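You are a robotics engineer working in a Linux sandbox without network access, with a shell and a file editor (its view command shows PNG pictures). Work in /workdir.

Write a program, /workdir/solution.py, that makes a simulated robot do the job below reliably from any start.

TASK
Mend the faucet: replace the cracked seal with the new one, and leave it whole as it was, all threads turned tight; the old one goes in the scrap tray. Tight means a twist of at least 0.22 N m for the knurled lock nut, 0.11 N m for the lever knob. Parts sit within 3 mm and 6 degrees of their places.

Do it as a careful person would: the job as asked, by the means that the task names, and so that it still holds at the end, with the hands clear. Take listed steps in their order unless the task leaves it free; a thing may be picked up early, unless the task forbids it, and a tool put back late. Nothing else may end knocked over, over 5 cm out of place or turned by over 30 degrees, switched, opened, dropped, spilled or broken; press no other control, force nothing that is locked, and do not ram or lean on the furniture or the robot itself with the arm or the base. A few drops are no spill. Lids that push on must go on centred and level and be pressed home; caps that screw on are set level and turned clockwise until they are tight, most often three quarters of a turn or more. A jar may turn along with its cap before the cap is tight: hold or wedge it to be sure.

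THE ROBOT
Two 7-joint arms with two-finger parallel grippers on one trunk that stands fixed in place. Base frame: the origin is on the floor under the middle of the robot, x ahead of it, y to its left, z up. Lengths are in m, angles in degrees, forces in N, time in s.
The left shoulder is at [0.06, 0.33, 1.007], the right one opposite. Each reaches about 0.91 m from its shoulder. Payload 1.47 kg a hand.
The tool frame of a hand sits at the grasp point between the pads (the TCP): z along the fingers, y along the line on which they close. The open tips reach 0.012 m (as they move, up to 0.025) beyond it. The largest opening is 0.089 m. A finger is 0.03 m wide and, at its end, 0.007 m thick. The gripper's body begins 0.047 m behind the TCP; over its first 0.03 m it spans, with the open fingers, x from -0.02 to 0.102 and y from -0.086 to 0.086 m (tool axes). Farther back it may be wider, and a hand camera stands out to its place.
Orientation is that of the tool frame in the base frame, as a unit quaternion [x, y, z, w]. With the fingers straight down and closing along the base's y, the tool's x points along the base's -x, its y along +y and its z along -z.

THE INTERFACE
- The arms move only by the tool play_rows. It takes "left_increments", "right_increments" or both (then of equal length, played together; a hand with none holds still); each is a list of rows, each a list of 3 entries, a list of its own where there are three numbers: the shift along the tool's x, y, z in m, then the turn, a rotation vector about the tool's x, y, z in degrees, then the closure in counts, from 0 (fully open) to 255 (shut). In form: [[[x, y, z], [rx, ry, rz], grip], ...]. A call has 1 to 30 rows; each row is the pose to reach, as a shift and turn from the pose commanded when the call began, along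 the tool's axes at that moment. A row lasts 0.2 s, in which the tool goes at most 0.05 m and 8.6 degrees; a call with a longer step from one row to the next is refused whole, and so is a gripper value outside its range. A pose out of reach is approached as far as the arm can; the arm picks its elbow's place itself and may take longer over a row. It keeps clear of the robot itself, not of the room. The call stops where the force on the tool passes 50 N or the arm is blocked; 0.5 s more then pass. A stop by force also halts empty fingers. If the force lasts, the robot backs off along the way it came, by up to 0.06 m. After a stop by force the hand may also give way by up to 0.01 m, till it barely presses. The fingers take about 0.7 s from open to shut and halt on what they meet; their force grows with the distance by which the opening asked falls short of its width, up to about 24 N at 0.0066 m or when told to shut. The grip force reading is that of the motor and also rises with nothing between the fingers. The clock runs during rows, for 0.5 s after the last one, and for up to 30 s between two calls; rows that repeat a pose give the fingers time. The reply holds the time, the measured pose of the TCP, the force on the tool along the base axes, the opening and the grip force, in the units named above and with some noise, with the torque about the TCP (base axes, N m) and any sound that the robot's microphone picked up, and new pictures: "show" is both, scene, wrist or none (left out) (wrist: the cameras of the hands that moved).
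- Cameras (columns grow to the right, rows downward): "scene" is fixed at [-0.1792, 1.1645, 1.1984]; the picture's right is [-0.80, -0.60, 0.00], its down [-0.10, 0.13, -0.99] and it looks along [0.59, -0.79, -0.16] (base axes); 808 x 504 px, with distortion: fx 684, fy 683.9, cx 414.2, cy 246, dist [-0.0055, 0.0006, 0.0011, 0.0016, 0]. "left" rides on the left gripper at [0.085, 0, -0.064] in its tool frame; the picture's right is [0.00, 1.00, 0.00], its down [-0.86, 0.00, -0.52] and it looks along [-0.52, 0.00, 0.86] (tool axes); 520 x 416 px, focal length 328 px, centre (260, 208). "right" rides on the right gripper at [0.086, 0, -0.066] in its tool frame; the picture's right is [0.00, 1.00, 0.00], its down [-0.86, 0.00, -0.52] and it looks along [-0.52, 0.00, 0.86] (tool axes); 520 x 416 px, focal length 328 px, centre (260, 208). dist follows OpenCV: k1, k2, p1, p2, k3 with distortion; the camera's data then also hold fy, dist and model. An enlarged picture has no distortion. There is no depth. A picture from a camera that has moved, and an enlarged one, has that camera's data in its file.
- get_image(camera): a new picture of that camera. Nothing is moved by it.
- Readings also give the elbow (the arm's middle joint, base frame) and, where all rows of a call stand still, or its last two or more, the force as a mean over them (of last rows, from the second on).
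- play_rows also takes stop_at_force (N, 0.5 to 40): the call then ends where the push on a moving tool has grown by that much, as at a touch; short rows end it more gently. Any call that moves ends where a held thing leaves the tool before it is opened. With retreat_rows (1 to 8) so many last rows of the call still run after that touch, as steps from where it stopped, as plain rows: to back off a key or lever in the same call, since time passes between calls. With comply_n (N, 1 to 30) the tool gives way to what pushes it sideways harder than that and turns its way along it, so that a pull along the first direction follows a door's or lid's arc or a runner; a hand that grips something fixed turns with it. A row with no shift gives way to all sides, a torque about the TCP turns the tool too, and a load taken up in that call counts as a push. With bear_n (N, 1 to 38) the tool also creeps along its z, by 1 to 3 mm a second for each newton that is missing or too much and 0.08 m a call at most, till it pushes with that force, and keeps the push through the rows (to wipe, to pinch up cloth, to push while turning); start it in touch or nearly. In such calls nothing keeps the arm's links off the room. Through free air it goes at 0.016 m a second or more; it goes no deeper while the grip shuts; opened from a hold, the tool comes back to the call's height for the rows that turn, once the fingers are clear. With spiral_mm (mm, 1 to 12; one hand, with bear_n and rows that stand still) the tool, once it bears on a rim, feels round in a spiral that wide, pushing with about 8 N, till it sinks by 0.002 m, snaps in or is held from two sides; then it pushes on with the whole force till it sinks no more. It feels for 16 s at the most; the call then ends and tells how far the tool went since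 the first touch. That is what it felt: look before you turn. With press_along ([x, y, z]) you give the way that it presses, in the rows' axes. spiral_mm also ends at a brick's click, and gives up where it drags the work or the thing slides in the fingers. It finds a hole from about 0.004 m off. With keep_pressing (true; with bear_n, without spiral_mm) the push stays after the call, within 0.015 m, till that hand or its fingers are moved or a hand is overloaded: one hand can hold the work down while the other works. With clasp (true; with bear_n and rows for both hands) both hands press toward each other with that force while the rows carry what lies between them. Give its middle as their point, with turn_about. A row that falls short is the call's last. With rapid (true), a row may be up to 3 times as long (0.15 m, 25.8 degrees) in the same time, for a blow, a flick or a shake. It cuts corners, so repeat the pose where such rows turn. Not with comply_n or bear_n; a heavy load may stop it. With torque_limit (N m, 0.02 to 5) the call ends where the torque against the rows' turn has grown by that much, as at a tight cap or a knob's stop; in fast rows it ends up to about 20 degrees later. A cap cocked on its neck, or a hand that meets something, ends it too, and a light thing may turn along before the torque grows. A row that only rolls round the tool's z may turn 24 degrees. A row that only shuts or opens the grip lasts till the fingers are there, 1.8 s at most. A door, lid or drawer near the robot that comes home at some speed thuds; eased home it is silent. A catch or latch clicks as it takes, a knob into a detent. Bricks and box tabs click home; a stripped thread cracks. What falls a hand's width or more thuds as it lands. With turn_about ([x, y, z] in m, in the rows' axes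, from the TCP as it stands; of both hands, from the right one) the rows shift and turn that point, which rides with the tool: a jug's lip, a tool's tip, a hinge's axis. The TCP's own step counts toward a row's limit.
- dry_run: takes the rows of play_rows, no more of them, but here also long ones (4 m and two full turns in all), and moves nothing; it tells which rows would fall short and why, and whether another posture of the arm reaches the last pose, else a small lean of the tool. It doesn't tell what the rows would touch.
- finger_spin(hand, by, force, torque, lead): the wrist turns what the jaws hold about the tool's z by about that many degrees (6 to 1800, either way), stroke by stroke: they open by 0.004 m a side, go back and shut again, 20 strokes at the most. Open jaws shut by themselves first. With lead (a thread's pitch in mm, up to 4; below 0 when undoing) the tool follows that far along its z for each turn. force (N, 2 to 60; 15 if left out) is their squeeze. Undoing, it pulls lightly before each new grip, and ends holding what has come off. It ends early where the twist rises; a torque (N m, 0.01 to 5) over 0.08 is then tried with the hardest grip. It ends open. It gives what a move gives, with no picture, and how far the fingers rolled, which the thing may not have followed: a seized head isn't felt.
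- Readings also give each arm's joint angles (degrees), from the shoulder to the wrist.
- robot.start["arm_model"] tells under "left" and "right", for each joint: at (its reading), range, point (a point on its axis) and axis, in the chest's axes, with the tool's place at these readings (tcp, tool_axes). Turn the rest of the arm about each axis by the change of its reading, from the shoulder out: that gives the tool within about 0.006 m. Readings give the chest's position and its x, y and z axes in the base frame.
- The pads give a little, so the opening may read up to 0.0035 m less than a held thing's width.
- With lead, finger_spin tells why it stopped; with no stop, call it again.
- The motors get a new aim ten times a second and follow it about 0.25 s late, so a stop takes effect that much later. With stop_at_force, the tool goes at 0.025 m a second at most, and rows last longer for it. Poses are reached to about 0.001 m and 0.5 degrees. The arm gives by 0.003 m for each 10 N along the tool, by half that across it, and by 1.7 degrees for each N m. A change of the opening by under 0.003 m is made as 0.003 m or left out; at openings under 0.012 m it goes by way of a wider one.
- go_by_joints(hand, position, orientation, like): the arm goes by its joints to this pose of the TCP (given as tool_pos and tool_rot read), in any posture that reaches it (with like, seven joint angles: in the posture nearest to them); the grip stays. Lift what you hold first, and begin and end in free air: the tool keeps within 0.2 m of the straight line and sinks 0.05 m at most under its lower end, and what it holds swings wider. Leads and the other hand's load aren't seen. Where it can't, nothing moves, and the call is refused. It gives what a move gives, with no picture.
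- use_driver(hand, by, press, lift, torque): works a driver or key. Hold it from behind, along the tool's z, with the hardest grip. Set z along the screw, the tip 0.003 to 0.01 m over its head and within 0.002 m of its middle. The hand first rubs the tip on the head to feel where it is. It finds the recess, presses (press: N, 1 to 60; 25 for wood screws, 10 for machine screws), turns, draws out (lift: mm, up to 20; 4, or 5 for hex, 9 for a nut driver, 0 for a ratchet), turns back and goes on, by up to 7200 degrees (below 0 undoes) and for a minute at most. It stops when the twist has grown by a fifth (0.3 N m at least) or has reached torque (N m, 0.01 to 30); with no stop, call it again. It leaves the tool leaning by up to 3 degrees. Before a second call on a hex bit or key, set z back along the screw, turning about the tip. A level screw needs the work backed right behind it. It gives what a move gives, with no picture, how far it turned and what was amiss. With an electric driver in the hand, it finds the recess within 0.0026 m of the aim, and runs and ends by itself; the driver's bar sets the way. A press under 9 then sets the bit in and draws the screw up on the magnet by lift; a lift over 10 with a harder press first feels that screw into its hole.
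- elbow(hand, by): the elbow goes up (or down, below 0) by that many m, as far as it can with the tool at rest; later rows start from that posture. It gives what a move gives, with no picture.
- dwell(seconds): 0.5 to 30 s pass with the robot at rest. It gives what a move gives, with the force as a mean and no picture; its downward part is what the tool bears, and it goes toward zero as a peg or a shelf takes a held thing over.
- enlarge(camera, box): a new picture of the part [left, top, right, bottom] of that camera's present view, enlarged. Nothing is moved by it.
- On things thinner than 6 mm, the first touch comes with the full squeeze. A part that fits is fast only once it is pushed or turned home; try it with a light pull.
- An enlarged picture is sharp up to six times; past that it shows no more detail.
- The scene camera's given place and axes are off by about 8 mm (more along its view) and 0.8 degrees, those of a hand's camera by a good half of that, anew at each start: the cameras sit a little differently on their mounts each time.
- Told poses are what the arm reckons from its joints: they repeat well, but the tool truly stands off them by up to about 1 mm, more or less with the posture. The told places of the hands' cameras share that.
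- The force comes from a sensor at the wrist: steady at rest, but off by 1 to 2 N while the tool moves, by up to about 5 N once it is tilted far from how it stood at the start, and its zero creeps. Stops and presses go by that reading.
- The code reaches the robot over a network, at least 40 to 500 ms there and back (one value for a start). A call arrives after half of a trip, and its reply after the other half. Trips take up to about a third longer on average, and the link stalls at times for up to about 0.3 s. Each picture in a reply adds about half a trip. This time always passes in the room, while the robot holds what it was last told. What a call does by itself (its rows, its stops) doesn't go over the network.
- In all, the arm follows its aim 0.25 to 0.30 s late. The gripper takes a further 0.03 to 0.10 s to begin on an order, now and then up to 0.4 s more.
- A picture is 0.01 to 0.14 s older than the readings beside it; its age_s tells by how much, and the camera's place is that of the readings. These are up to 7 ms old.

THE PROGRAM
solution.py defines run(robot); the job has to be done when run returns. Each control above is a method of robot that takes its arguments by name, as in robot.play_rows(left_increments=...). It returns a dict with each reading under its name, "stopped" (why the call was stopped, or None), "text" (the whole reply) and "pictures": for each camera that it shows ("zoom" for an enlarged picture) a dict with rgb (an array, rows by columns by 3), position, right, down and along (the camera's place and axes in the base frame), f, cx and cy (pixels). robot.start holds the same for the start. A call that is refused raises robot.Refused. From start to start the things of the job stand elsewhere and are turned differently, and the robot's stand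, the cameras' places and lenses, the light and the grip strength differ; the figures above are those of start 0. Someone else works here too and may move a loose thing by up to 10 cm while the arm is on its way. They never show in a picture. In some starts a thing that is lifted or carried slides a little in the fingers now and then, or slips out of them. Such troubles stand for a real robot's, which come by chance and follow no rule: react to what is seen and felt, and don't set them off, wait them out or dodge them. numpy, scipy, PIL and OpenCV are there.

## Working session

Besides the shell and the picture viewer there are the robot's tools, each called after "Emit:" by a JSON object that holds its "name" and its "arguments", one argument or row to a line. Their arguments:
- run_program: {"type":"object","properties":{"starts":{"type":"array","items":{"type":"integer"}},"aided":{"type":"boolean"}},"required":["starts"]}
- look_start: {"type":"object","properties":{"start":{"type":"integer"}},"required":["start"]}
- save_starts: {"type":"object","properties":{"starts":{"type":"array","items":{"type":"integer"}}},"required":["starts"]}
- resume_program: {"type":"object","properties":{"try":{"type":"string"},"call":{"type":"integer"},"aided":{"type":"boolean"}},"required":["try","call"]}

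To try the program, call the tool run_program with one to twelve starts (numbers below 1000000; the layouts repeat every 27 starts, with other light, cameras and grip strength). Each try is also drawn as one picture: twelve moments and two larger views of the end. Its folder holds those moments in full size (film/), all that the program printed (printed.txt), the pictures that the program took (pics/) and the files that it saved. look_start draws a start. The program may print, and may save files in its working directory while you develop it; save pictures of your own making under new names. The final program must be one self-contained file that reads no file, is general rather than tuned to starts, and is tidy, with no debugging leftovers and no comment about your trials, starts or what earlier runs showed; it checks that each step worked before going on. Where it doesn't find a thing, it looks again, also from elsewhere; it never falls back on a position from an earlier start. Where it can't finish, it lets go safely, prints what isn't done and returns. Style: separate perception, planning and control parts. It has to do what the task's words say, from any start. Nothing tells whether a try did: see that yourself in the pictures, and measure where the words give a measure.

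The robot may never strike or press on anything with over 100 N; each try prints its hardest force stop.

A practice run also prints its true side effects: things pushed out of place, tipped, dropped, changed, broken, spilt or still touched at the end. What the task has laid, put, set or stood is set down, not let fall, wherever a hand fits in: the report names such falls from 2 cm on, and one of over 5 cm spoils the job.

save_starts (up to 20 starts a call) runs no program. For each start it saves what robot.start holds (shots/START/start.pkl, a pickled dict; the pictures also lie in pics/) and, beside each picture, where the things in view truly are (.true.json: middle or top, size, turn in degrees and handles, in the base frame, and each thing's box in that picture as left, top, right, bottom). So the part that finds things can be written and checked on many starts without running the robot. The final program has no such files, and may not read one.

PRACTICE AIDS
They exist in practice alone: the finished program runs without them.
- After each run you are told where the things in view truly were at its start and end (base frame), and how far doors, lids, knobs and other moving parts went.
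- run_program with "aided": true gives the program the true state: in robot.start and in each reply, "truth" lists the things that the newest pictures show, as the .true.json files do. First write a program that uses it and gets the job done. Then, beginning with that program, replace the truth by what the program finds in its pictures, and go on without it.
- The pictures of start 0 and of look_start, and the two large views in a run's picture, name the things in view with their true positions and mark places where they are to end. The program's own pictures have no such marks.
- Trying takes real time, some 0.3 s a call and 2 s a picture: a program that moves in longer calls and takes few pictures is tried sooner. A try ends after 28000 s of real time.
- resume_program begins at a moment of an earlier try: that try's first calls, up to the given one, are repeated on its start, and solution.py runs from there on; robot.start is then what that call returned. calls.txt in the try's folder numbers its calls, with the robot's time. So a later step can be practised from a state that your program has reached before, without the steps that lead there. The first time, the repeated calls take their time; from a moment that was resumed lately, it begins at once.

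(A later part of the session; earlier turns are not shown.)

```bash
cd /workdir/dev; cat src/d_planning.py src/e_control.py
```

```text
# =============================================================================
# Planning
# =============================================================================

class Chain:
    """Kinematics of one arm, for many poses at once."""

    def __init__(self, model, chest):
        self.rest = np.array(model["at"], float)
        self.limits = np.array(model["range"], float)
        self.points = chest.to_world(model["point"])
        self.directions = unit(model["axis"]) @ chest.axes.T
        self.tcp = chest.to_world(model["tcp"])
        self.axes = chest.axes @ Rotation.from_matrix(np.array(model["tool_axes"]).T).as_matrix()
        self.shoulder = self.points[0]
        self.sense = np.sign(self.directions[0, 2])

    def forward(self, joints):
        rotation, shift = np.tile(np.eye(3), (len(joints), 1, 1)), np.zeros((len(joints), 3))
        points, directions = [], []
        for i in range(7):
            point, direction = rotation @ self.points[i] + shift, rotation @ self.directions[i]
            step = Rotation.from_rotvec(direction * (joints[:, [i]] - self.rest[i]), degrees=True).as_matrix()
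            rotation, shift = step @ rotation, np.einsum("nij,nj->ni", step, shift - point) + point
            points.append(point)
            directions.append(direction)
        return rotation @ self.tcp + shift, rotation @ self.axes, np.stack(points, 1), np.stack(directions, 1)

    def outward(self, point):
        """Azimuth of a point as seen from the shoulder."""
        return azimuth(point - self.shoulder)

    def unwound(self, pose):
        """The pose's angles, with the yaw counted the way the wrist can turn to it."""
        angles, outward = tool_angles(pose.axes), self.outward(pose.origin)
        angles[0] = outward + wrap(angles[0] - outward)
        return angles

    def line(self, begin, end, shares):
        """Poses on the straight way from one pose to another."""
        first, last = self.unwound(begin), self.unwound(end)
        return [Pose(begin.origin + share * (end.origin - begin.origin), tool_axes(*(first + share * (last - first))))
                for share in shares]

    def solve(self, poses):
        """Elbow-up joint angles for each pose, and how many degrees each keeps from trouble (below 0: no use)."""
        origins, axes = np.array([p.origin for p in poses]), np.array([p.axes for p in poses])
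        joints = np.array([[self.sense * self.outward(p.origin), 30, 0, 80, 0, 70,
                            self.sense * (self.outward(p.origin) - self.unwound(p)[0])] for p in poses])
        weights = np.array([1, 1, 0.02, 1, 1, 1, 1])
        for _ in range(40):
            tcp, now, points, directions = self.forward(joints)
            error = np.c_[origins - tcp, 0.3 * Rotation.from_matrix(axes @ now.transpose(0, 2, 1)).as_rotvec()]
            jacobian = np.concatenate([np.cross(directions, tcp[:, None] - points), 0.3 * directions], 2)
            jacobian = jacobian.transpose(0, 2, 1) * weights
            pull = np.linalg.solve(jacobian @ jacobian.transpose(0, 2, 1) + 2e-4 * np.eye(6), error[..., None])
            step = np.degrees(np.einsum("nji,nj->ni", jacobian, pull[..., 0])) * weights
            joints += step * np.minimum(1, 20 / (np.abs(step).max(1, keepdims=True) + 1e-9))
        margin = np.minimum(joints - self.limits[:, 0], self.limits[:, 1] - joints).min(1) - 15
        margin = np.min([margin, joints[:, 5] - 20, joints[:, 3] - 29], axis=0)
        return joints, np.where(np.linalg.norm(error, axis=1) < 5e-4, margin, -99.0)


@dataclass
class Bench:
    """What is known of the work place. `foot` is the point of the table under the faucet's post."""
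    foot: np.ndarray
    table: TableMap
    yaw: float = 0.0
    lever_yaw: float = 0.0
    spout_yaw: float = 0.0
    peg: np.ndarray = None
    tray: Pose = None
    places: dict = field(default_factory=dict)

    def on_post(self, height, yaw=0.0):
        return upright(self.foot + UP * height, yaw)

    def is_at_post(self, point):
        return span(point, self.foot) < 0.035

    def is_in_tray(self, point):
        return self.tray is not None and np.abs(self.tray.to_local(point)[:2]).max() < 0.05

    def seat(self, part):
        return self.on_post(part.seat, {LEVER: self.lever_yaw, SPOUT: self.spout_yaw}.get(part, 0.0))

    def blocks(self, skip=None):
        """What the hand has to keep off: rows of x, y, yaw, half length, half width, rounding and top."""
        faucet = upright(self.foot, self.yaw)
        boxes = [(faucet, 0, 0, 0.075, 0.055, 0, SLAB_TOP), (faucet, 0, 0, 0, 0, 0.019, POST_TOP),
                 (faucet, 0.052, 0, 0.017, 0.078, 0, 0.036), (faucet, -0.052, 0, 0.017, 0.078, 0, 0.036)]
        if self.peg is not None and skip != "peg":
            peg = upright(self.peg, self.yaw)
            boxes += [(peg, 0, 0, 0.035, 0.035, 0, PEG_FOOT), (peg, 0, 0, 0, 0, 0.019, PEG_TOP)]
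        if self.tray is not None and skip != "tray":
            boxes += [(self.tray * upright([0, 0, 0], side), 0.053, 0, 0, 0.053, 0.003, TRAY_RIM) for side in range(0, 360, 90)]
        for part, pose in self.places.items():
            if part is not skip:
                boxes.append((pose, 0, 0, 0, 0, part.shape.radius, part.shape.height))
                if part.handle:
                    boxes.append((pose, 0.05 * part.handle, 0, 0.033, 0.009, 0, 0.023))
                if part is SPOUT:
                    boxes += [(pose, d, 0, 0.01, 0, 0.012, tube_point(d)[2] + 0.015) for d in np.arange(0.04, 0.19, 0.028)]
        return np.array([[*pose.to_world([x, y, 0])[:2], pose.yaw, length, width, rounding, pose.origin[2] + top]
                         for pose, x, y, length, width, rounding, top in boxes])

    def covers(self, points, eye):
        """Whether something known stands on each point, or between it and the eye."""
        rays = points[:, None] + unit(eye - points)[:, None] * np.arange(0, 0.24, 0.008)[:, None]
        return clearance(np.pad(rays, ((0, 0), (0, 0), (0, 1))), self.blocks()) < 0.003


def clearance(balls, blocks):
    """For each set of balls (x, y, z, radius), the least distance from the blocks."""
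    offset = balls[..., None, :2] - blocks[:, :2]
    along = heading(blocks[:, 2])
    local = np.stack([(offset * along[:, :2]).sum(-1), offset[..., 1] * along[:, 0] - offset[..., 0] * along[:, 1]], -1)
    beside = np.linalg.norm(np.maximum(np.abs(local) - blocks[:, 3:5], 0), axis=-1) - blocks[:, 5]
    above = balls[..., None, 2] - blocks[:, 6]
    distance = np.hypot(np.maximum(beside, 0), np.maximum(above, 0)) + np.minimum(np.maximum(beside, above), 0)
    return (distance - balls[..., None, 3]).min((-1, -2))


def finger_balls(opening):
    tip = tip_reach(opening)
    return np.array([(x, side * (opening / 2 + out), tip - back, radius) for side in (-1, 1) for x in (-0.011, 0, 0.011)
                     for back, out, radius in ((0.004, 0.004, 0.004), (0.012, 0.005, 0.005), (0.024, 0.007, 0.007),
                                               (0.038, 0.008, 0.009), (0.054, 0.013, 0.011))])


def body_balls(opening):
    balls = [(0, side * (0.052 + opening / 4), -0.066, 0.013) for side in (-1, 1)]
    balls += [(0, y, -0.067, 0.02) for y in (-0.035, 0, 0.035)]
    balls += [(x, y, -0.071, 0.02) for x in (0.05, 0.084) for y in (-0.012, 0.012)]
    balls += [(-0.045, y, z, 0.014) for y in (-0.008, 0.008) for z in (-0.091, -0.108)]
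    balls += [(-0.005, y, -0.11, 0.042) for y in (-0.02, 0.02)]
    return np.array(balls + [(0, 0, z, 0.052) for z in (-0.16, -0.2, -0.25)])


def part_balls(part):
    """Balls around a part, in its own frame."""
    balls = [(0, 0, part.shape.height / 2, part.shape.radius + 0.002)]
    if part.handle:
        balls += [(x * part.handle, 0, 0.012, 0.014) for x in (0.035, 0.055, 0.073)]
    if part is SPOUT:
        balls += [(*tube_point(d), 0.014) for d in np.arange(0.04, 0.18, 0.025)] + [(0.18, 0, 0.08, 0.022)]
    return np.array(balls)


def placed(balls, poses):
    return np.array([np.c_[pose.to_world(balls[:, :3]), balls[:, 3]] for pose in poses])


def grip_pose(part, origin, yaw, tilt=0.0, lift=None):
    """The tool pose in which the pads hold a level part from its sides, their lowest corner `lift` over its underside."""
    axes, slope = tool_axes(yaw, tilt), np.tan(np.radians(max(tilt, 1e-3)))
    behind = np.clip(0.002 * (1 / slope - slope), -0.012, PAD_HALF_WIDTH)
    corner = origin + UP * (part.grab if lift is None else lift) - behind * heading(yaw)
    return Pose(corner - axes @ [-PAD_HALF_WIDTH, 0, tip_reach(part.width)], axes)


SPOUT_HELD = tool_pose(tube_point(0.070), 180, 26).inverse()
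STEEP, SWEEP_TILT = 65, 55


@dataclass
class Hold:
    """A part in the jaws: its pose in the tool frame, and how the picture showed it when it was taken."""
    part: Part
    pose: Pose
    width: float
    seen: Fit = None

    def tool_at(self, pose):
        return pose * self.pose.inverse()


class Planner:
    """Chooses poses and ways for one arm."""

    def __init__(self, chain, camera, bench):
        self.chain, self.camera, self.bench = chain, camera, bench

    def gaps(self, poses, opening, skip=None, hold=None):
        """How far the hand, and what it holds, stays from the things on the bench in each pose."""
        blocks, body = self.bench.blocks(skip), placed(body_balls(opening), poses)
        gaps = np.min([clearance(placed(finger_balls(opening), poses), blocks), clearance(body, blocks) - 0.004,
                       (body[..., 2] - body[..., 3]).min(1) - self.bench.foot[2]], axis=0)
        if hold is not None:
            gaps = np.minimum(gaps, clearance(placed(part_balls(hold.part), [p * hold.pose for p in poses]), blocks))
        return gaps

    def choose(self, poses, costs, gaps=None, rises=(0.0, 0.08), wanted=0.02):
        """The index of the best pose that the arm reaches, also when raised by each of the rises; or None."""
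        costs = np.array(costs, float) + [abs(wrap(p.yaw - self.chain.outward(p.origin))) / 150 for p in poses]
        if gaps is not None:
            costs += np.where(gaps > 0.001, 4 * np.maximum(0, 1 - gaps / wanted) ** 2, np.inf)
        order = [i for i in np.argsort(costs) if np.isfinite(costs[i])]
        for first in range(0, len(order), 80):
            batch = order[first:first + 80]
            joints, margins = self.chain.solve([poses[i].shifted(UP * rise) for i in batch for rise in rises])
            margins = margins.reshape(len(batch), -1).min(1)
            folded = joints[:, 1].reshape(len(batch), -1).min(1) < 4
            total = np.where(margins > 0, costs[batch] + np.maximum(0, 1 - margins / 12) + 0.7 * folded, np.inf)
            if np.isfinite(total.min()):
                return batch[total.argmin()]
        return None

    def _overhang(self, poses):
        """A cost for each pose in which the camera or the hand's back hangs low over what is not known to be bare."""
        points = np.array([p.to_world([[0.1, 0, -0.05], [-0.055, 0, -0.1], [-0.05, 0, -0.18]]) for p in poses])
        low = np.interp(points[..., 2] - self.bench.foot[2], (0.03, 0.06, 0.1, 0.11), (3, 0.5, 0.5, 0))
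        return (low * (self.bench.table.room_at(points) == 0)).sum(1)

    def _yaws(self, point, step=15):
        return self.chain.outward(point) + np.arange(-135, 136, step)

    def viewpoint(self, point, distance):
        """A pose from which the camera looks down on the point from about that far."""
        options = [(self.camera.tool_for(point, distance + more, yaw, tilt), abs(tilt - 31) / 10 + more * 15)
                   for yaw in self._yaws(point, 30) for tilt in (15, 31, 45, 60) for more in (0, 0.04, 0.08, 0.14)]
        poses, costs = zip(*options)
        best = self.choose(poses, costs, self.gaps(poses, FULL_OPENING) - 0.015, rises=(0.0,))
        return None if best is None else poses[best]

    def grasp(self, part, pose, opening, blocked=()):
        """The tool pose in which to take a lying part: plain and upright if it can be, unlike the blocked ones; or None."""
        yaws = pose.yaw + np.array(part.sides) if part.sides else self._yaws(pose.origin)
        options = [(grip_pose(part, pose.origin, yaw, tilt), (2 + tilt / 8) * (tilt > 0) + 3 * bool(part.sides and i))
                   for i, yaw in enumerate(yaws) for tilt in (0, 8, 16, 25, 35, 45, 55, STEEP)]
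        poses, costs = zip(*options)
        likeness = [sum(max(0, np.trace(p.axes.T @ other.axes) - 2) for other in blocked) for p in poses]
        best = self.choose(poses, costs + self._overhang(poses) + 10 * np.array(likeness), self.gaps(poses, opening, part),
                           wanted=0.012)
        return None if best is None else poses[best]

    def parking(self, hold, keep_off=()):
        """A level pose on a bare place of the table for the held part, from where it can be taken upright."""
        bench, part = self.bench, hold.part
        spots = bench.table.points[::4, ::4].reshape(-1, 3)
        reach = np.linalg.norm((spots - self.chain.shoulder)[:, :2], axis=1)
        spots = spots[(bench.table.room_at(spots) > part.shape.radius + 0.012) & (reach > 0.42) & (reach < 0.66)]
        balls = part_balls(part)
        around = clearance(placed(balls[:1], [Pose(spot) for spot in spots]) * [1, 1, 0, 1], bench.blocks(part))
        costs = 3 * np.maximum(0, 1 - around / 0.05) + 3 * np.maximum(0, 1 - bench.table.room_at(spots) / 0.07) \
            + 6 * np.linalg.norm(spots - bench.foot, axis=1) + [sum(span(s, p) < 0.05 for p in keep_off) * 9 for s in spots]
        options = [(pose, costs[i]) for i in np.argsort(costs)[:100] for angle in range(-105, 106, 15)
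                   for pose in [upright(spots[i], self.chain.outward(spots[i]) + angle)]
                   if np.all(bench.table.room_at(pose.to_world(balls[:, :3])) > balls[:, 3] + 0.008)]
        if not options:
            return None
        poses, costs = zip(*options)
        tools, later = [hold.tool_at(pose) for pose in poses], [grip_pose(part, pose.origin, pose.yaw) for pose in poses]
        gaps = np.min([self.gaps(tools, hold.width + 0.02, part), self.gaps(later, part.width + 0.02, part),
                       clearance(placed(balls, poses) * [1, 1, 0, 1], bench.blocks(part)) - 0.01], axis=0)
        best = self.choose(tools, costs + self._overhang(tools), gaps, wanted=0.025)
        return None if best is None else poses[best]

    def peg_sweep(self, hold):
        """Where the tilted hand begins and ends a sweep that draws the held part's low side over the peg; or None."""
        part, top = hold.part, self.bench.peg + UP * (PEG_TOP + hold.part.hook)
        pivot, length = hold.pose.to_world([0, 0, part.shape.height / 2]), 0.085 if part.handle else part.shape.radius
        sweeps = [[upright(top, yaw) * tool_pose(point, 0, SWEEP_TILT) * Pose(-pivot)
                   for point in ([0.032 + 0.6 * length, 0, 0.004], [0.006 - length, 0, -0.004])] for yaw in self._yaws(top, 10)]
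        gaps = np.minimum(*[self.gaps(poses, hold.width, "peg") for poses in zip(*sweeps)])
        ends = self.chain.solve([end for _, end in sweeps])[1]
        best = self.choose([begin for begin, _ in sweeps], np.where(ends > 0, 0, np.inf), gaps)
        return None if best is None else sweeps[best]

    def peg_pose(self):
        """How the spout is to sit on its peg: in the arm's reach, and out of the way."""
        bench = self.bench
        poses = [upright(bench.peg + UP * PEG_FOOT, bench.spout_yaw + angle) for angle in range(-90, 91, 10)]
        tools = [pose * SPOUT_HELD.inverse() for pose in poses]
        tubes = placed(part_balls(SPOUT)[2:], poses)
        loose = np.array([[*pose.origin[:2], 0, 0, 0, 0.09, 9] for pose in bench.places.values()
                          if not bench.is_at_post(pose.origin)] + [[*bench.foot[:2], 0, 0, 0, 0.1, 9]])
        costs = [abs(wrap(pose.yaw - bench.spout_yaw)) / 45 for pose in poses] + 60 * np.maximum(0, -clearance(tubes, loose))
        gaps = np.minimum(self.gaps(tools, 0.04, SPOUT), clearance(tubes, bench.blocks(SPOUT)))
        best = self.choose(tools, costs, gaps, rises=(0.0, 0.2))
        return None if best is None else poses[best]

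    def steep_yaw(self):
        """The side from which the steeply tilted hand gets at the seal's seat."""
        seat = self.bench.seat(OLD_SEAL).origin
        yaws = self._yaws(seat, 10)
        poses = [grip_pose(OLD_SEAL, seat, yaw, STEEP) for yaw in yaws]
        costs = [abs(abs(yaw - self.chain.outward(seat)) - 60) / 20 - 0.3 * np.sign(self.chain.outward(seat) - yaw)
                 * self.chain.sense for yaw in yaws]
        gaps = clearance(placed(body_balls(0.06)[-5:], poses), self.bench.blocks(OLD_SEAL))
        best = self.choose(poses, costs, gaps, rises=(0.0, 0.08, 0.17))
        return None if best is None else yaws[best]

    def over_tray(self, hold):
        """The tool pose in which the held seal lies on the middle of the tray's floor."""
        middle, level = self.bench.tray.origin + UP * (TRAY_FLOOR + 0.006), tool_angles(hold.pose.axes.T)[1]
        options = [(Pose(middle - tool_axes(yaw, tilt) @ hold.pose.origin, tool_axes(yaw, tilt)), abs(tilt - level) / 15)
                   for yaw in self._yaws(middle, 10) for tilt in (5, 15, 25, 33, 40, 46)]
        poses, costs = zip(*options)
        best = self.choose(poses, costs + self._overhang(poses), self.gaps(poses, 0.056, "tray"))
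        return None if best is None else poses[best]

    def route(self, begin, end, opening, hold=None):
        """Poses by way of which the hand goes up, across and down, as low as the things on the bench allow."""
        low = max(begin.origin[2], end.origin[2], self.bench.foot[2] + 0.09)
        best, widest = None, -np.inf
        for pull, steepest in ((0.0, 90), (0.06, 90), (0.12, 90), (0.0, 30), (0.0, 0), (0.08, 0)):
            for z in np.arange(low, max(low, self.bench.foot[2] + 0.31) + 0.001, 0.015):
                corners = [Pose(at_height(pose.origin - pull * heading(self.chain.outward(pose.origin)), z),
                                tool_axes(*np.minimum(tool_angles(pose.axes), (180, steepest, 90)))) for pose in (begin, end)]
                way = self.chain.line(*corners, np.linspace(0, 1, 19))
                ramps = [self.chain.line(pose, corner, (0.35, 0.7)) for pose, corner in zip((begin, end), corners)]
                gap = self.gaps(way + (sum(ramps, []) if pull or steepest < 90 else []), opening, hold and hold.part, hold).min()
                if gap > widest + 0.003 and self.chain.solve(way[::3])[1].min() > -3:
                    best, widest = corners, gap
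                    if gap > 0.015:
                        return [*best, end]
            if widest > 0.004:
                break
        return None if best is None or widest < -0.002 else [*best, end]


# =============================================================================
# Control
# =============================================================================

class Arm:
    """One arm. It keeps track of the commanded pose, so that goals can be given in the base frame."""

    MAX_ROWS = 30

    def __init__(self, robot, side):
        self.robot, self.side = robot, side
        start = robot.start
        chest = Pose(start["chest position"], np.array(start["chest axes"]).T)
        self.chain = Chain(start["arm_model"][side], chest)
        self.grip, self.lost_at = 0, None
        self._read(start)
        self._resync()
        self.camera = HandCamera(start["pictures"][side], self.pose)

    def _read(self, reply):
        def get(name):
            return reply[f"{self.side}_{name}"]
        self.pose = Pose(get("tool_pos"), Rotation.from_quat(get("tool_rot")).as_matrix())
        self.force, self.torque = np.array(get("force")), np.array(get("torque"))
        self.width, self.squeeze = get("gripper_width"), get("finger_force")
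        self.joints = np.array(get("joint angles"))
        self.stop_reason = reply["stopped"] or ""
        if "left the tool" in self.stop_reason:
            self.lost_at = self.pose
        return reply

    def _resync(self):
        self.aim, self.doubt = self.pose, 1.0

    def _blend(self, distance):
        """Corrects the tracked command by the reading; `doubt` is its variance in units of the reading's."""
        self.doubt += 0.02 + (distance / 0.1) ** 2
        gain = self.doubt / (self.doubt + 1)
        miss = np.r_[self.pose.origin - self.aim.origin,
                     Rotation.from_matrix(self.pose.axes @ self.aim.axes.T).as_rotvec(degrees=True)]
        if np.linalg.norm(miss[:3]) > 0.002 or np.linalg.norm(miss[3:]) > 1.5:
            self._resync()
        else:
            self.aim, self.doubt = self.aim.nudged(gain * miss), gain

    def play(self, path, free=False, **options):
        """Plays poses as rows. Returns whether the move was stopped. `free`: the hand touches nothing."""
        for first in range(0, len(path), self.MAX_ROWS):
            chunk, home = path[first:first + self.MAX_ROWS], self.aim.inverse()
            rows = [[step.origin.tolist(), Rotation.from_matrix(step.axes).as_rotvec(degrees=True).tolist(), self.grip]
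                    for step in (home * pose for pose in chunk)]
            self._read(self.robot.play_rows(**{f"{self.side}_increments": rows}, **options))
            if self.stop_reason:
                self._resync()
                return True
            distance, self.aim = np.linalg.norm(rows[-1][0]), chunk[-1]
            if free:
                self._blend(distance)
        return False

    def _rows_needed(self, goal, step, turn_step):
        angles = np.abs(self.chain.unwound(goal) - self.chain.unwound(self.aim))
        return max(np.linalg.norm(goal.origin - self.aim.origin) / step, np.linalg.norm(angles) / turn_step, 1)

    def move(self, goal, step=0.04):
        """Goes to the goal through free air, starting and ending gently."""
        for _ in range(8):
            if self._rows_needed(goal, 3e-4, 0.25) <= 1:
                return
            count = int(np.ceil(1.5 * self._rows_needed(goal, step, 8))) + 1
            part = min(1.0, 0.97 * self.MAX_ROWS / count) if count > self.MAX_ROWS else 1.0
            count = min(count, self.MAX_ROWS)
            ramp = np.arange(1, count + 1) / count
            stopped = self.play(self.chain.line(self.aim, goal, part * ramp ** 2 * (3 - 2 * ramp)), free=True)
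            if stopped and "left the tool" not in self.stop_reason:
                raise Failure(f"the arm was stopped on its way ({self.stop_reason})")
        if self._rows_needed(goal, 0.003, 2) > 1:
            raise Failure("the arm does not reach its goal")

    def feel(self, goal, force, step=0.002):
        """Goes slowly toward the goal until the push grows by `force`. Returns whether it was stopped."""
        count = int(np.ceil(self._rows_needed(goal, step, 3)))
        return self.play(self.chain.line(self.aim, goal, np.arange(1, count + 1) / count), stop_at_force=force)

    def feel_along(self, shift, force, step=0.002):
        return self.feel(self.aim.shifted(np.array(shift, float)), force, step)

    def slide_to(self, origin):
        """Goes straight to the place without turning."""
        count = int(span(origin, self.aim.origin) / 0.03) + 3
        self.play([self.aim.shifted((origin - self.aim.origin) * i / count) for i in range(1, count + 1)], free=True)

    def rise_to(self, z):
        if self.aim.origin[2] < z - 0.002:
            self.move(Pose(at_height(self.aim.origin, z), self.aim.axes))

    def roll(self, angle, rise=0.0, step=15, **options):
        """Rolls about the tool's z (clockwise from above when it points down) while it rises."""
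        count = int(np.ceil(abs(angle) / step))
        return self.play([Pose(self.aim.origin + UP * rise * i / count, self.aim.axes @ turn("z", angle * i / count))
                          for i in range(1, count + 1)], **options)

    def jaws(self, opening):
        self.grip = int(np.clip(round(255 * (1 - opening / FULL_OPENING)), 0, 255))
        self.play([self.aim] * 2)

    def rest(self, seconds=0.5):
        self._read(self.robot.dwell(seconds=seconds))

    def swing_to(self, goal):
        """Goes to the goal by its joints, ending in the elbow-up posture."""
        joints, _ = self.chain.solve([goal])
        self._read(self.robot.go_by_joints(hand=self.side, position=goal.origin.tolist(), like=joints[0].tolist(),
                                           orientation=Rotation.from_matrix(goal.axes).as_quat().tolist()))
        self._resync()

    def spin(self, angle, lead, torque):
        """Screws on what the jaws hold. Returns how far the fingers rolled."""
        reply = self._read(self.robot.finger_spin(hand=self.side, by=angle, lead=lead * 1000, torque=torque))
        self._resync()
        return abs(reply["fingers rolled"])

    def look(self):
        return self.camera.view(self.robot.get_image(camera=self.side)["pictures"][self.side], self.width)

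    def look_at(self, point, radius):
        """An enlarged picture of what lies within `radius` of the point."""
        box = self.camera.box_around(self.pose, point, radius)
        if box is None:
            return self.look()
        return self.camera.view(self.robot.enlarge(camera=self.side, box=box)["pictures"]["zoom"], self.width)
```

```bash
cd /workdir/dev; sed -n 1,480p src/f_job.py
```

```text
# =============================================================================
# The job
# =============================================================================

TURNS = 6  # of both threads
DRAG = 1.3  # how far the lock nut takes the spout along as it gets tight
LEAST_SQUEEZE = 0.6  # jaws that rest with less hold nothing


def need(value, complaint):
    if value is None:
        raise Failure(complaint)
    return value


def room_for(part):
    """The radius of what an enlarged picture has to show around a lying part."""
    return 0.075 if part.handle else 0.05


def search_pattern(step, rings=2):
    """Level offsets: none, then rings of growing size."""
    return [np.zeros(3)] + [ring * step * heading(angle) for ring in range(1, rings + 1)
                            for angle in (0, 180, 90, 270, 45, 225, 135, 315)[:4 * ring]]


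class Survey:
    """Finds the faucet, calibrates the working hand's camera on it, and maps the bench."""

    def __init__(self, robot):
        self.robot = robot
        self.arms = [Arm(robot, side) for side in ("left", "right")]

    def slab(self):
        """Where the speckled slab is, from where it shows in several pictures."""
        sightings, first = [], [arm.pose for arm in self.arms]
        views = [arm.camera.view(self.robot.start["pictures"][arm.side], arm.width) for arm in self.arms]
        for shift in ((0.06, 0.1, 0), (0.1, -0.1, 0), (0.12, 0, -0.06), None):
            sightings += [(view.pose.origin, view.ray(pixel)) for view in views if (pixel := slab_pixel(view)) is not None]
            for i, one in enumerate(sightings):
                for other in sightings[:i]:
                    point, miss = meeting_point(*np.array([one, other]).transpose(1, 0, 2))
                    if one[1] @ other[1] < 0.985 and miss < 0.02 and 0.2 < (point - one[0]) @ one[1] < 1.2:
                        return point
            if shift is not None:
                for arm, pose in zip(self.arms, first):
                    arm.slide_to(pose.origin + shift)
                views = [arm.look() for arm in self.arms]
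        raise Failure("the faucet is not to be seen")

    def run(self):
        slab = self.slab()
        arm, idle = sorted(self.arms, key=lambda one: span(one.chain.shoulder, slab))
        side = np.sign(idle.chain.shoulder[1])
        idle.swing_to(tool_pose(idle.chain.shoulder + [0.36, 0.25 * side, 0.12], 35 * side))
        outward = arm.chain.outward(slab)
        arm.swing_to(arm.camera.tool_for(slab, 0.45, outward, 31))
        overview = arm.look()
        slab = overview.on_level(need(slab_pixel(overview), "the faucet's slab is not to be seen from above"), slab[2])
        dot = self.calibrate(arm, slab + UP * (DOT_LEVEL - SLAB_TOP), outward)
        foot = dot - UP * DOT_LEVEL
        return arm, self.map(arm, Bench(foot, TableMap(foot)), outward)

    def calibrate(self, arm, dot, outward):
        """Looks at the knob's red dot from all sides and touches it. Returns where it is."""
        sightings = []
        for aside, tilt in (((0, 0.08, 0), 31), ((-0.02, -0.08, 0), 22), ((-0.06, 0, 0), 40), ((0.02, 0, 0), 31)):
            if len(sightings) < 2:
                arm.move(arm.camera.tool_for(dot + turn("z", outward) @ aside, 0.25, outward, tilt))
                view = arm.look_at(dot, 0.06)
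                if (pixel := sight_dot(view, dot, 0.05)) is not None:
                    sightings.append((view, pixel))
        if len(sightings) < 2:
            raise Failure("the knob's red dot is not to be seen")
        dot, miss = meeting_point(np.array([view.pose.origin for view, _ in sightings]),
                                  np.array([view.ray(pixel) for view, pixel in sightings]))
        if miss > 0.004:
            raise Failure("the views of the knob do not agree")
        for angle, height in ((-130, 0.04), (-45, 0.015), (45, 0.04), (130, 0.015), (90, 0.04), (0, 0.02), (-90, 0.04)):
            if len(sightings) < 6:
                arm.move(tool_pose(dot + UP * max(height, 0.04), outward + angle))
                arm.move(tool_pose(dot + UP * height, outward + angle))
                view = arm.look_at(dot, 0.025)
                if (pixel := sight_dot(view, dot, 0.018)) is not None:
                    sightings.append((view, pixel))
                arm.rise_to(dot[2] + 0.04)
        if len(sightings) < 5:
            raise Failure("the knob's red dot is not to be seen from near")
        dot, _ = calibrate(arm.camera, sightings, dot)
        arm.move(tool_pose(dot + UP * 0.04, outward))
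        arm.jaws(0)
        if not arm.feel_along(-UP * 0.028, 2, 0.001):
            raise Failure("the knob is not felt where it is seen")
        top = arm.pose.origin[2] - tip_reach(0)
        arm.rise_to(top + 0.042)
        arm.jaws(FULL_OPENING)
        dot, misfit = calibrate(arm.camera, sightings, dot, top + 0.0003)
        if misfit > 2:
            raise Failure("the hand's camera cannot be calibrated")
        return dot

    def map(self, arm, bench, outward):
        foot = bench.foot
        arm.move(arm.camera.tool_for(foot, 0.46, outward, 31))
        view = arm.look()
        view.wood = arm.camera.wood = table_tint(view, foot)
        faucet = fit_yaw(view, FAUCET, Pose(foot), 180)
        spout = fit_yaw(view, TUBE, bench.on_post(SPOUT.seat), 180)
        lever = fit_yaw(view, HANDLE, bench.on_post(LEVER.seat, faucet.pose.yaw), 8)
        trace('yaws', faucet.pose.yaw, faucet.score, spout.pose.yaw, spout.score, lever.pose.yaw, lever.score, view.wood)
        if min(faucet.score, spout.score, lever.score) < 0.15:
            raise Failure("it cannot be made out how the faucet is turned")
        bench.yaw, bench.spout_yaw, bench.lever_yaw = faucet.pose.yaw, spout.pose.yaw, lever.pose.yaw
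        bench.peg = faucet.pose.to_world(PEG_FROM_FAUCET)
        bench.places = {part: bench.seat(part) for part in (KNOB, LEVER, DOME, NUT, GLIDE, SPOUT)}
        planner, views = Planner(arm.chain, arm.camera, bench), [view]
        for angle in (-110, 120):
            pose = planner.viewpoint(foot + 0.15 * heading(outward + angle), 0.46)
            if pose is not None:
                arm.move(pose)
                views.append(arm.look())
        for view in views:
            bench.table.add(view)
            bench.tray = bench.tray or find_tray(view, foot[2])
            if NEW_SEAL not in bench.places:
                if seal := find_lying(view, NEW_SEAL, Pose(view.on_level(view.centre, foot[2])), 0.24):
                    bench.places[NEW_SEAL] = seal
        return bench


class Hand:
    """Finds, takes, carries and sets down things on the bench with one arm."""

    def __init__(self, arm, bench):
        self.arm, self.bench = arm, bench
        self.planner = Planner(arm.chain, arm.camera, bench)
        self.hold = None
        self.left_at = Pose(bench.foot)  # where the last part has left the jaws
        self.blocked = []  # the grasps that have failed since the last good one

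    def go(self, goal):
        """Goes to the goal over the things on the bench."""
        opening = self.hold.width if self.hold else max(self.arm.width, 0.03)
        for pose in need(self.planner.route(self.arm.aim, goal, opening, self.hold), "there is no free way for the hand"):
            self.arm.move(pose, step=0.03 if self.hold else 0.045)
        trace('at', self.arm.pose.origin, tool_angles(self.arm.pose.axes).round(1), self.arm.joints)

    # ---- searching

    def _sweep(self, near, distance):
        """Points of the table with pictures of them: first where a thing was, then all around the faucet."""
        foot = self.bench.foot
        ring = [foot + 0.2 * heading(self.arm.chain.outward(foot) + angle) for angle in (-110, 180, 110, -55, 55, 0)]
        for point in [at_height(near, foot[2]), *sorted(ring, key=lambda spot: span(spot, near))]:
            if pose := self.planner.viewpoint(point, distance):
                self.go(pose)
                yield point, self.arm.look()

    def _pick_out(self, part, view, point):
        """Looks for the part in the picture, upright or fallen. Notes its place and returns it as it lies, or None."""
        bench = self.bench
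        taken = [pose.origin for pose in bench.places.values()] + [bench.foot]

        def possible(spot):
            on_slab = np.all(np.abs(upright(bench.foot, bench.yaw).to_local(spot)[:2]) < (0.075, 0.055))
            return on_slab == (spot[2] > bench.foot[2] + SLAB_TOP / 2) and span(spot, bench.foot) < 0.38 \
                and all(span(spot, other) > 0.025 for other in taken)

        def candidates():
            for guess, reach in [(Pose(point), 0.16)] * 2 + [(bench.on_post(SLAB_TOP), 0.07)]:
                if rough := find_lying(view, part, guess, reach, possible, least=0.18):
                    yield rough
            yield from map(Pose, bench.table.changes(view, lambda points: bench.covers(points, view.pose.origin)))

        for rough in candidates():
            near = self.arm.look_at(rough.origin, room_for(part) + 0.01)
            fits = {form: fit_lying(near, form, rough, 0.018, possible) for form in (part, *FALLEN.get(part, ()))}
            trace('forms', part.name, rough, [round(fit.score, 2) for fit in fits.values()], max(fits.values(), key=lambda f: f.score).pose)
            form = max(fits, key=lambda one: fits[one].score)
            if fits[form].score > 0.33:
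                bench.places[form] = fits[form].pose
                return form
            taken.append(rough.origin)
        return None

    def find(self, part, near):
        """Searches the bench for a part, and rights it if it has fallen over. Notes and returns its place, or None."""
        places = self.bench.places
        for _ in range(8):
            for form in (part, *FALLEN.get(part, ())):
                places.pop(form, None)
            self.arm.jaws(FULL_OPENING)
            form = next(filter(None, (self._pick_out(part, view, point) for point, view in self._sweep(near, 0.33))), None)
            if form in (part, None):
                return places.get(part)
            near = places[form].origin
            if self.take(form):
                if self.is_plain():
                    self.tip_over()
                self.set_down()
                near = self.left_at.origin
                places.pop(form, None)
        raise Failure(f"the {part.name} cannot be set upright")

    def find_tray(self):
        bench = self.bench
        for _, view in self._sweep(bench.tray.origin if bench.tray else bench.foot, 0.36):
            if tray := find_tray(view, bench.foot[2]):
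                bench.tray = tray
                return tray
        raise Failure("the scrap tray is not to be found")

    # ---- holding

    def measure(self, reach, swing):
        """How the held part sits in the jaws now."""
        part, pose = self.hold.part, self.hold.pose
        middle = (self.arm.pose * pose).to_world([0, 0, part.shape.height * 0.6])
        view = self.arm.look_at(middle, max(part.shape.radius, 0.02) + reach + 0.006)
        fit = fit_held(view, seal_shape(self.arm.width) if part.rubber else part.shape, pose, reach, swing,
                       np.zeros(3) if part is SPOUT else None, [(POST, Pose(self.bench.foot))])
        trace('held', part.name, fit.pose.origin, 'change', (pose.inverse() * fit.pose).origin * 1000, Rotation.from_matrix((pose.inverse() * fit.pose).axes).as_rotvec(degrees=True).round(1), fit.score, 'world', self.arm.pose * fit.pose)
        return fit

    def close_on(self, part, pose):
        """Shuts the jaws on the part at that pose. Returns whether they hold it."""
        arm = self.arm
        soft = part.rubber and not self.bench.is_at_post(pose.origin)
        arm.jaws(SOFT_GRIP if soft else 0)
        trace('grip', part.name, arm.width, arm.squeeze, arm.force)
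        if not (arm.squeeze > LEAST_SQUEEZE if soft else -0.004 < arm.width - part.width < 0.0035):
            return False
        if not part.sides:
            pose = upright(pose.origin, tool_angles(arm.pose.axes)[0])
        self.hold, arm.lost_at = Hold(part, arm.pose.inverse() * pose, arm.width), None
        self.bench.places.pop(part, None)
        return True

    def release(self, opening=None):
        """Opens the jaws, and notes where the part has left them."""
        self.left_at = ((self.has_dropped() and self.arm.lost_at) or self.arm.pose) * self.hold.pose
        self.arm.jaws(opening or self.hold.part.width + 0.012)
        self.hold = None

    def has_dropped(self):
        return self.arm.width < self.hold.width - 0.008 or self.arm.squeeze < LEAST_SQUEEZE

    def is_plain(self):
        """Whether the part is held from straight above, and from its plain side."""
        return np.abs(tool_angles(self.hold.pose.axes.T)).max() < 4

    def is_steady(self):
        """Whether the held part still sits as it did when it was taken."""
        if self.has_dropped():
            return False
        before, now = self.hold.seen, self.measure(0.004, 5)
        change = before.pose.inverse() * now.pose
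        loose = 3 if self.hold.part.rubber else 1
        return now.score > max(0.15, 0.5 * before.score) and np.linalg.norm(change.origin) < 0.0016 * loose \
            and change.lean < 3.5 * loose

    # ---- taking and setting down

    def _hover(self, part, opening):
        """Goes over the lying part, following it if it has been moved. Returns the tool pose in which to grip it."""
        arm, places = self.arm, self.bench.places
        near = self.left_at.origin
        for _ in range(6):
            pose = places.get(part) or need(self.find(part, near), f"the {part.name} is not to be found")
            grasp = need(self.planner.grasp(part, pose, opening, self.blocked), f"the hand cannot get at the {part.name}")
            arm.jaws(opening + 0.01)
            self.go(grasp.shifted(UP * 0.06))
            seen = find_lying(arm.look_at(pose.origin + UP * 0.005, room_for(part)), part, pose, 0.018)
            if seen is None:
                near = places.pop(part).origin
                continue
            places[part], turned = seen, wrap(seen.yaw - pose.yaw) * bool(part.sides)
            if span(seen.origin, pose.origin) < 0.006 and abs(turned) < 6:
                yaw, tilt, _ = tool_angles(grasp.axes)
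                return grip_pose(part, seen.origin, yaw + turned, tilt)
        raise Failure(f"the {part.name} does not stay where it is seen")

    def take(self, part):
        """Takes a lying part and lifts it a little. Returns whether the jaws have got it."""
        arm, opening = self.arm, part.width + 0.013
        grasp = self._hover(part, opening)
        arm.jaws(opening)
        arm.move(grasp.shifted(UP * (part.shape.height + 0.003)))
        open_tips, down = tip_reach(opening), -grasp.axes[2, 2]
        touching = grasp.origin[2] - part.grab - (tip_reach(part.width) - open_tips) * down
        touched = arm.feel(Pose(at_height(grasp.origin, touching - 0.004), grasp.axes), 2.5)
        error = arm.pose.origin[2] - touching if touched else 0.0
        trace('table touch', error * 1000, touched)
        if error < 0.003:
            growth = (tip_reach(SOFT_GRIP if part.rubber else part.width) - open_tips) * down
            arm.move(Pose(at_height(grasp.origin, touching + error + growth + part.grab), grasp.axes))
            if self.close_on(part, self.bench.places[part].shifted(UP * error)):
                self.hold.pose.origin[1] = 0.0
                self.hold.seen, self.blocked = self.measure(0.004, 5), []
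                arm.rise_to(arm.aim.origin[2] + 0.05)
                return True
        self.blocked.append(grasp)
        arm.jaws(opening)
        arm.rise_to(grasp.origin[2] + 0.06)
        return False

    def _over_free_place(self):
        """Carries the held part over a bare place of the table. Returns the tool pose that sets it there."""
        bench, hold, tried = self.bench, self.hold, []
        while len(tried) < 6 and (place := self.planner.parking(hold, tried)):
            tried.append(place.origin)
            self.go(hold.tool_at(place).shifted(UP * 0.075))
            view = self.arm.look()
            bench.table.revise(view, place.origin, 0.045, [(LOAD, (view.tool * hold.pose).shifted(-UP * 0.006))])
            trace('park', hold.part.name, place, bench.table.room_at(place.origin))
            if self.has_dropped() or hold.part.handle or bench.table.room_at(place.origin) > hold.part.shape.radius + 0.006:
                return hold.tool_at(place)
        raise Failure(f"there is no free place for the {hold.part.name}")

    def set_down(self):
        """Sets the held part on a bare place of the table. Returns whether it is then seen there."""
        arm, bench, part = self.arm, self.bench, self.hold.part
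        goal = None if self.has_dropped() else self._over_free_place()
        if not self.has_dropped():
            arm.move(goal.shifted(UP * 0.032))
        if self.has_dropped():
            self.release()
            trace('dropped', part.name, self.left_at)
            return False
        arm.feel(goal.shifted(-UP * 0.03), 2.5, 0.003)
        trace('down', (arm.pose.origin - goal.origin) * 1000)
        self.release(part.width + 0.016)
        if abs(tool_angles(arm.aim.axes)[2]) > 10:
            arm.feel_along(-0.04 * arm.aim.axes[:, 2], 10, 0.004)
        arm.rise_to(bench.foot[2] + 0.085)
        guess = upright(at_height(self.left_at.origin, bench.foot[2]), self.left_at.yaw)
        if pose := find_lying(arm.look_at(guess.origin, room_for(part) + 0.01), part, guess, 0.028):
            bench.places[part] = pose
        return pose is not None

    def tip_over(self):
        """Turns the held, fallen part toward upright, so that it settles on its next face when it is set down."""
        arm, hold, part = self.arm, self.hold, self.hold.part
        if part.hook:
            begin, end = need(self.planner.peg_sweep(hold), f"there is no room to turn the {part.name} over")
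            self.go(begin.shifted(UP * 0.06))
            arm.feel(begin, 5, 0.004)
            arm.feel(end, 30, 0.003)
            trace('swept', (arm.pose.origin - end.origin) * 1000, arm.width, arm.stop_reason[:30], arm.joints)
            arm.rise_to(arm.aim.origin[2] + 0.06)
        axes, middle = tool_axes(0, *part.tipping), hold.pose.to_world([0, 0, part.shape.height / 2])
        hold.pose = Pose(middle - axes[2] * (part.shape.radius + 0.004), axes.T @ turn("z", 180 * (part.handle < 0)))

    def fetch(self, part, over_post):
        """Brings a lying part, held upright and steady, to the pose `over_post`. False: it has fallen at the post."""
        for _ in range(8):
            if not self.take(part):
                continue
            if self.is_plain() and self.is_steady():
                self.go(self.hold.tool_at(over_post))
                if self.is_steady():
                    return True
            if not self.set_down() and self.bench.is_at_post(self.left_at.origin):
                return False
        raise Failure(f"the {part.name} cannot be brought to the faucet")

    def let_go(self):
        """Lowers what the jaws hold until something bears it, opens them and goes up."""
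        arm = self.arm
        if self.hold and not self.has_dropped():
            arm.feel(Pose(at_height(arm.aim.origin, self.bench.foot[2]), arm.aim.axes), 3, 0.005)
        arm.jaws(min(arm.width + 0.016, FULL_OPENING))
        arm.feel_along(UP * max(0.02, self.bench.foot[2] + 0.3 - arm.aim.origin[2]), 10, 0.005)


class Repair:
    """The steps of the repair."""

    def __init__(self, arm, bench):
        self.arm, self.bench = arm, bench
        self.hand = Hand(arm, bench)
        self.planner = self.hand.planner
        self.outward = arm.chain.outward(bench.foot)
        self.clear = bench.foot[2] + POST_TOP + 0.012

    def steps(self):
        """The name, the method and the arguments of each step."""
        steps = [(f"take off the {part.name}", self.lay_aside, part, self.bench.foot)
                 for part in (KNOB, LEVER, DOME, NUT, GLIDE)]
        steps += [("set the spout and its top seal on the peg", self.park_spout),
                  ("put the cracked seal in the scrap tray", self.scrap_old_seal),
                  ("fit the new seal", self.fit_new_seal),
                  ("put back the spout and its top seal", self.return_spout),
                  ("put back the glide ring", self.put_back, GLIDE),
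                  ("put back the knurled lock nut", self.lock_spout)]
        steps += [(f"put back the {part.name}", self.put_back, part) for part in (DOME, LEVER, KNOB)]
        return steps + [("take the hand clear", self.stand_back)]

    # ---- looking at the faucet

    def sight_post(self):
        """Where the bare post stands for the hand in its present posture."""
        foot = self.bench.foot
        fit = fit_shape(self.arm.look_at(foot + UP * 0.17, 0.035), POST, Pose(foot), level_slides(0.003))
        trace('post', (fit.pose.origin - foot) * 1000, fit.score)
        return fit.pose.origin if fit.score > 0.15 else foot

    def over_post(self, yaw=None):
        """Takes the empty hand up over the post."""
        self.arm.rise_to(self.clear + 0.035)
        self.hand.go(tool_pose(at_height(self.bench.foot, self.clear + 0.04), self.outward if yaw is None else yaw))

    def height_on_post(self, part, yaw):
        """How far over its seat the part is seen from over the post, or None."""
        self.over_post(yaw)
        seat = self.bench.seat(part)
        view = self.arm.look_at(seat.origin + UP * (part.shape.height + 0.006), 0.04)
        bodies = [(POST, Pose(self.bench.foot))] * (part is not KNOB)
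        fit = fit_shape(view, part.shape, seat.shifted(UP * 0.009), [slide(UP * 0.012), *level_slides(0.001)], bodies,
                        costs=[0, 0.03, 0.03], accept=lambda pose: has_colour(view, part, pose, bodies))
        trace('on post', part.name, (fit.pose.origin - seat.origin) * 1000, fit.score, getattr(view, 'colour', None))
        return fit.pose.origin[2] - seat.origin[2] if fit.score > 0.25 else None

    def stands_proud(self, part, yaw):
        """Whether the part is seen to sit too high on the post, from this side or else from another."""
        for side in (yaw, self.outward + 50, self.outward - 50):
            if (height := self.height_on_post(part, side)) is not None:
                return height > 0.003
        return False

    def stand_back(self):
        self.hand.go(self.arm.camera.tool_for(self.bench.foot, 0.42, self.outward, 31))

    # ---- taking apart

    def lever_side(self):
        """The hand's yaw for the lever: along its handle, whichever way the wrist does better."""
        yaw = self.bench.lever_yaw
        return yaw if abs(wrap(yaw - self.outward)) < 135 else yaw + 180

    def unscrew(self, part):
        """Undoes the part stroke by stroke until a light pull lifts it. Returns whether the jaws got hold of it."""
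        arm, seat = self.arm, self.bench.seat(part)
        for stroke in range(26):
            pose = seat.shifted(UP * min(stroke, 14) * part.pitch / 2)
            if stroke:
                arm.roll(180, step=20, free=True)
                arm.move(grip_pose(part, pose.origin, self.outward - 90))
            if not self.hand.close_on(part, pose):
                return False
            arm.roll(-180, part.pitch / 2)
            before = arm.pose.origin[2]
            stopped = arm.feel_along(UP * 0.005, 6, 0.001)
            if self.hand.has_dropped() or (not stopped and arm.pose.origin[2] > before + 0.002):
                trace('free after', stroke + 1)
                return True
            self.hand.release(part.width + 0.013)
        raise Failure(f"the {part.name} does not come off its thread")

    def lift_off(self, part):
        """Lifts the part off the post, if it is there. Returns whether the jaws got hold of it."""
        arm, hand, seat = self.arm, self.hand, self.bench.seat(part)
        yaw = self.lever_side() if part is LEVER else self.outward - 90 * bool(part.pitch)
        arm.jaws(part.width + 0.024)
        self.over_post(yaw)
        arm.feel(grip_pose(part, seat.origin, yaw), 8, 0.005)
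        for _ in range(3):
            if not (self.unscrew(part) if part.pitch else hand.close_on(part, seat)):
                arm.jaws(part.width + 0.024)
                self.over_post(yaw)
                return False
            rise = self.clear - (arm.aim * hand.hold.pose).origin[2]
            if not arm.feel_along(UP * rise, 10, 0.005) or hand.has_dropped():
                return True
            hand.release()
            arm.feel(grip_pose(part, seat.origin, yaw), 8, 0.005)
        raise Failure(f"the {part.name} does not come off")

    def lay_aside(self, part, near):
        """Brings the part to a bare place of the table: from the post, or from where it has fallen near that point."""
```

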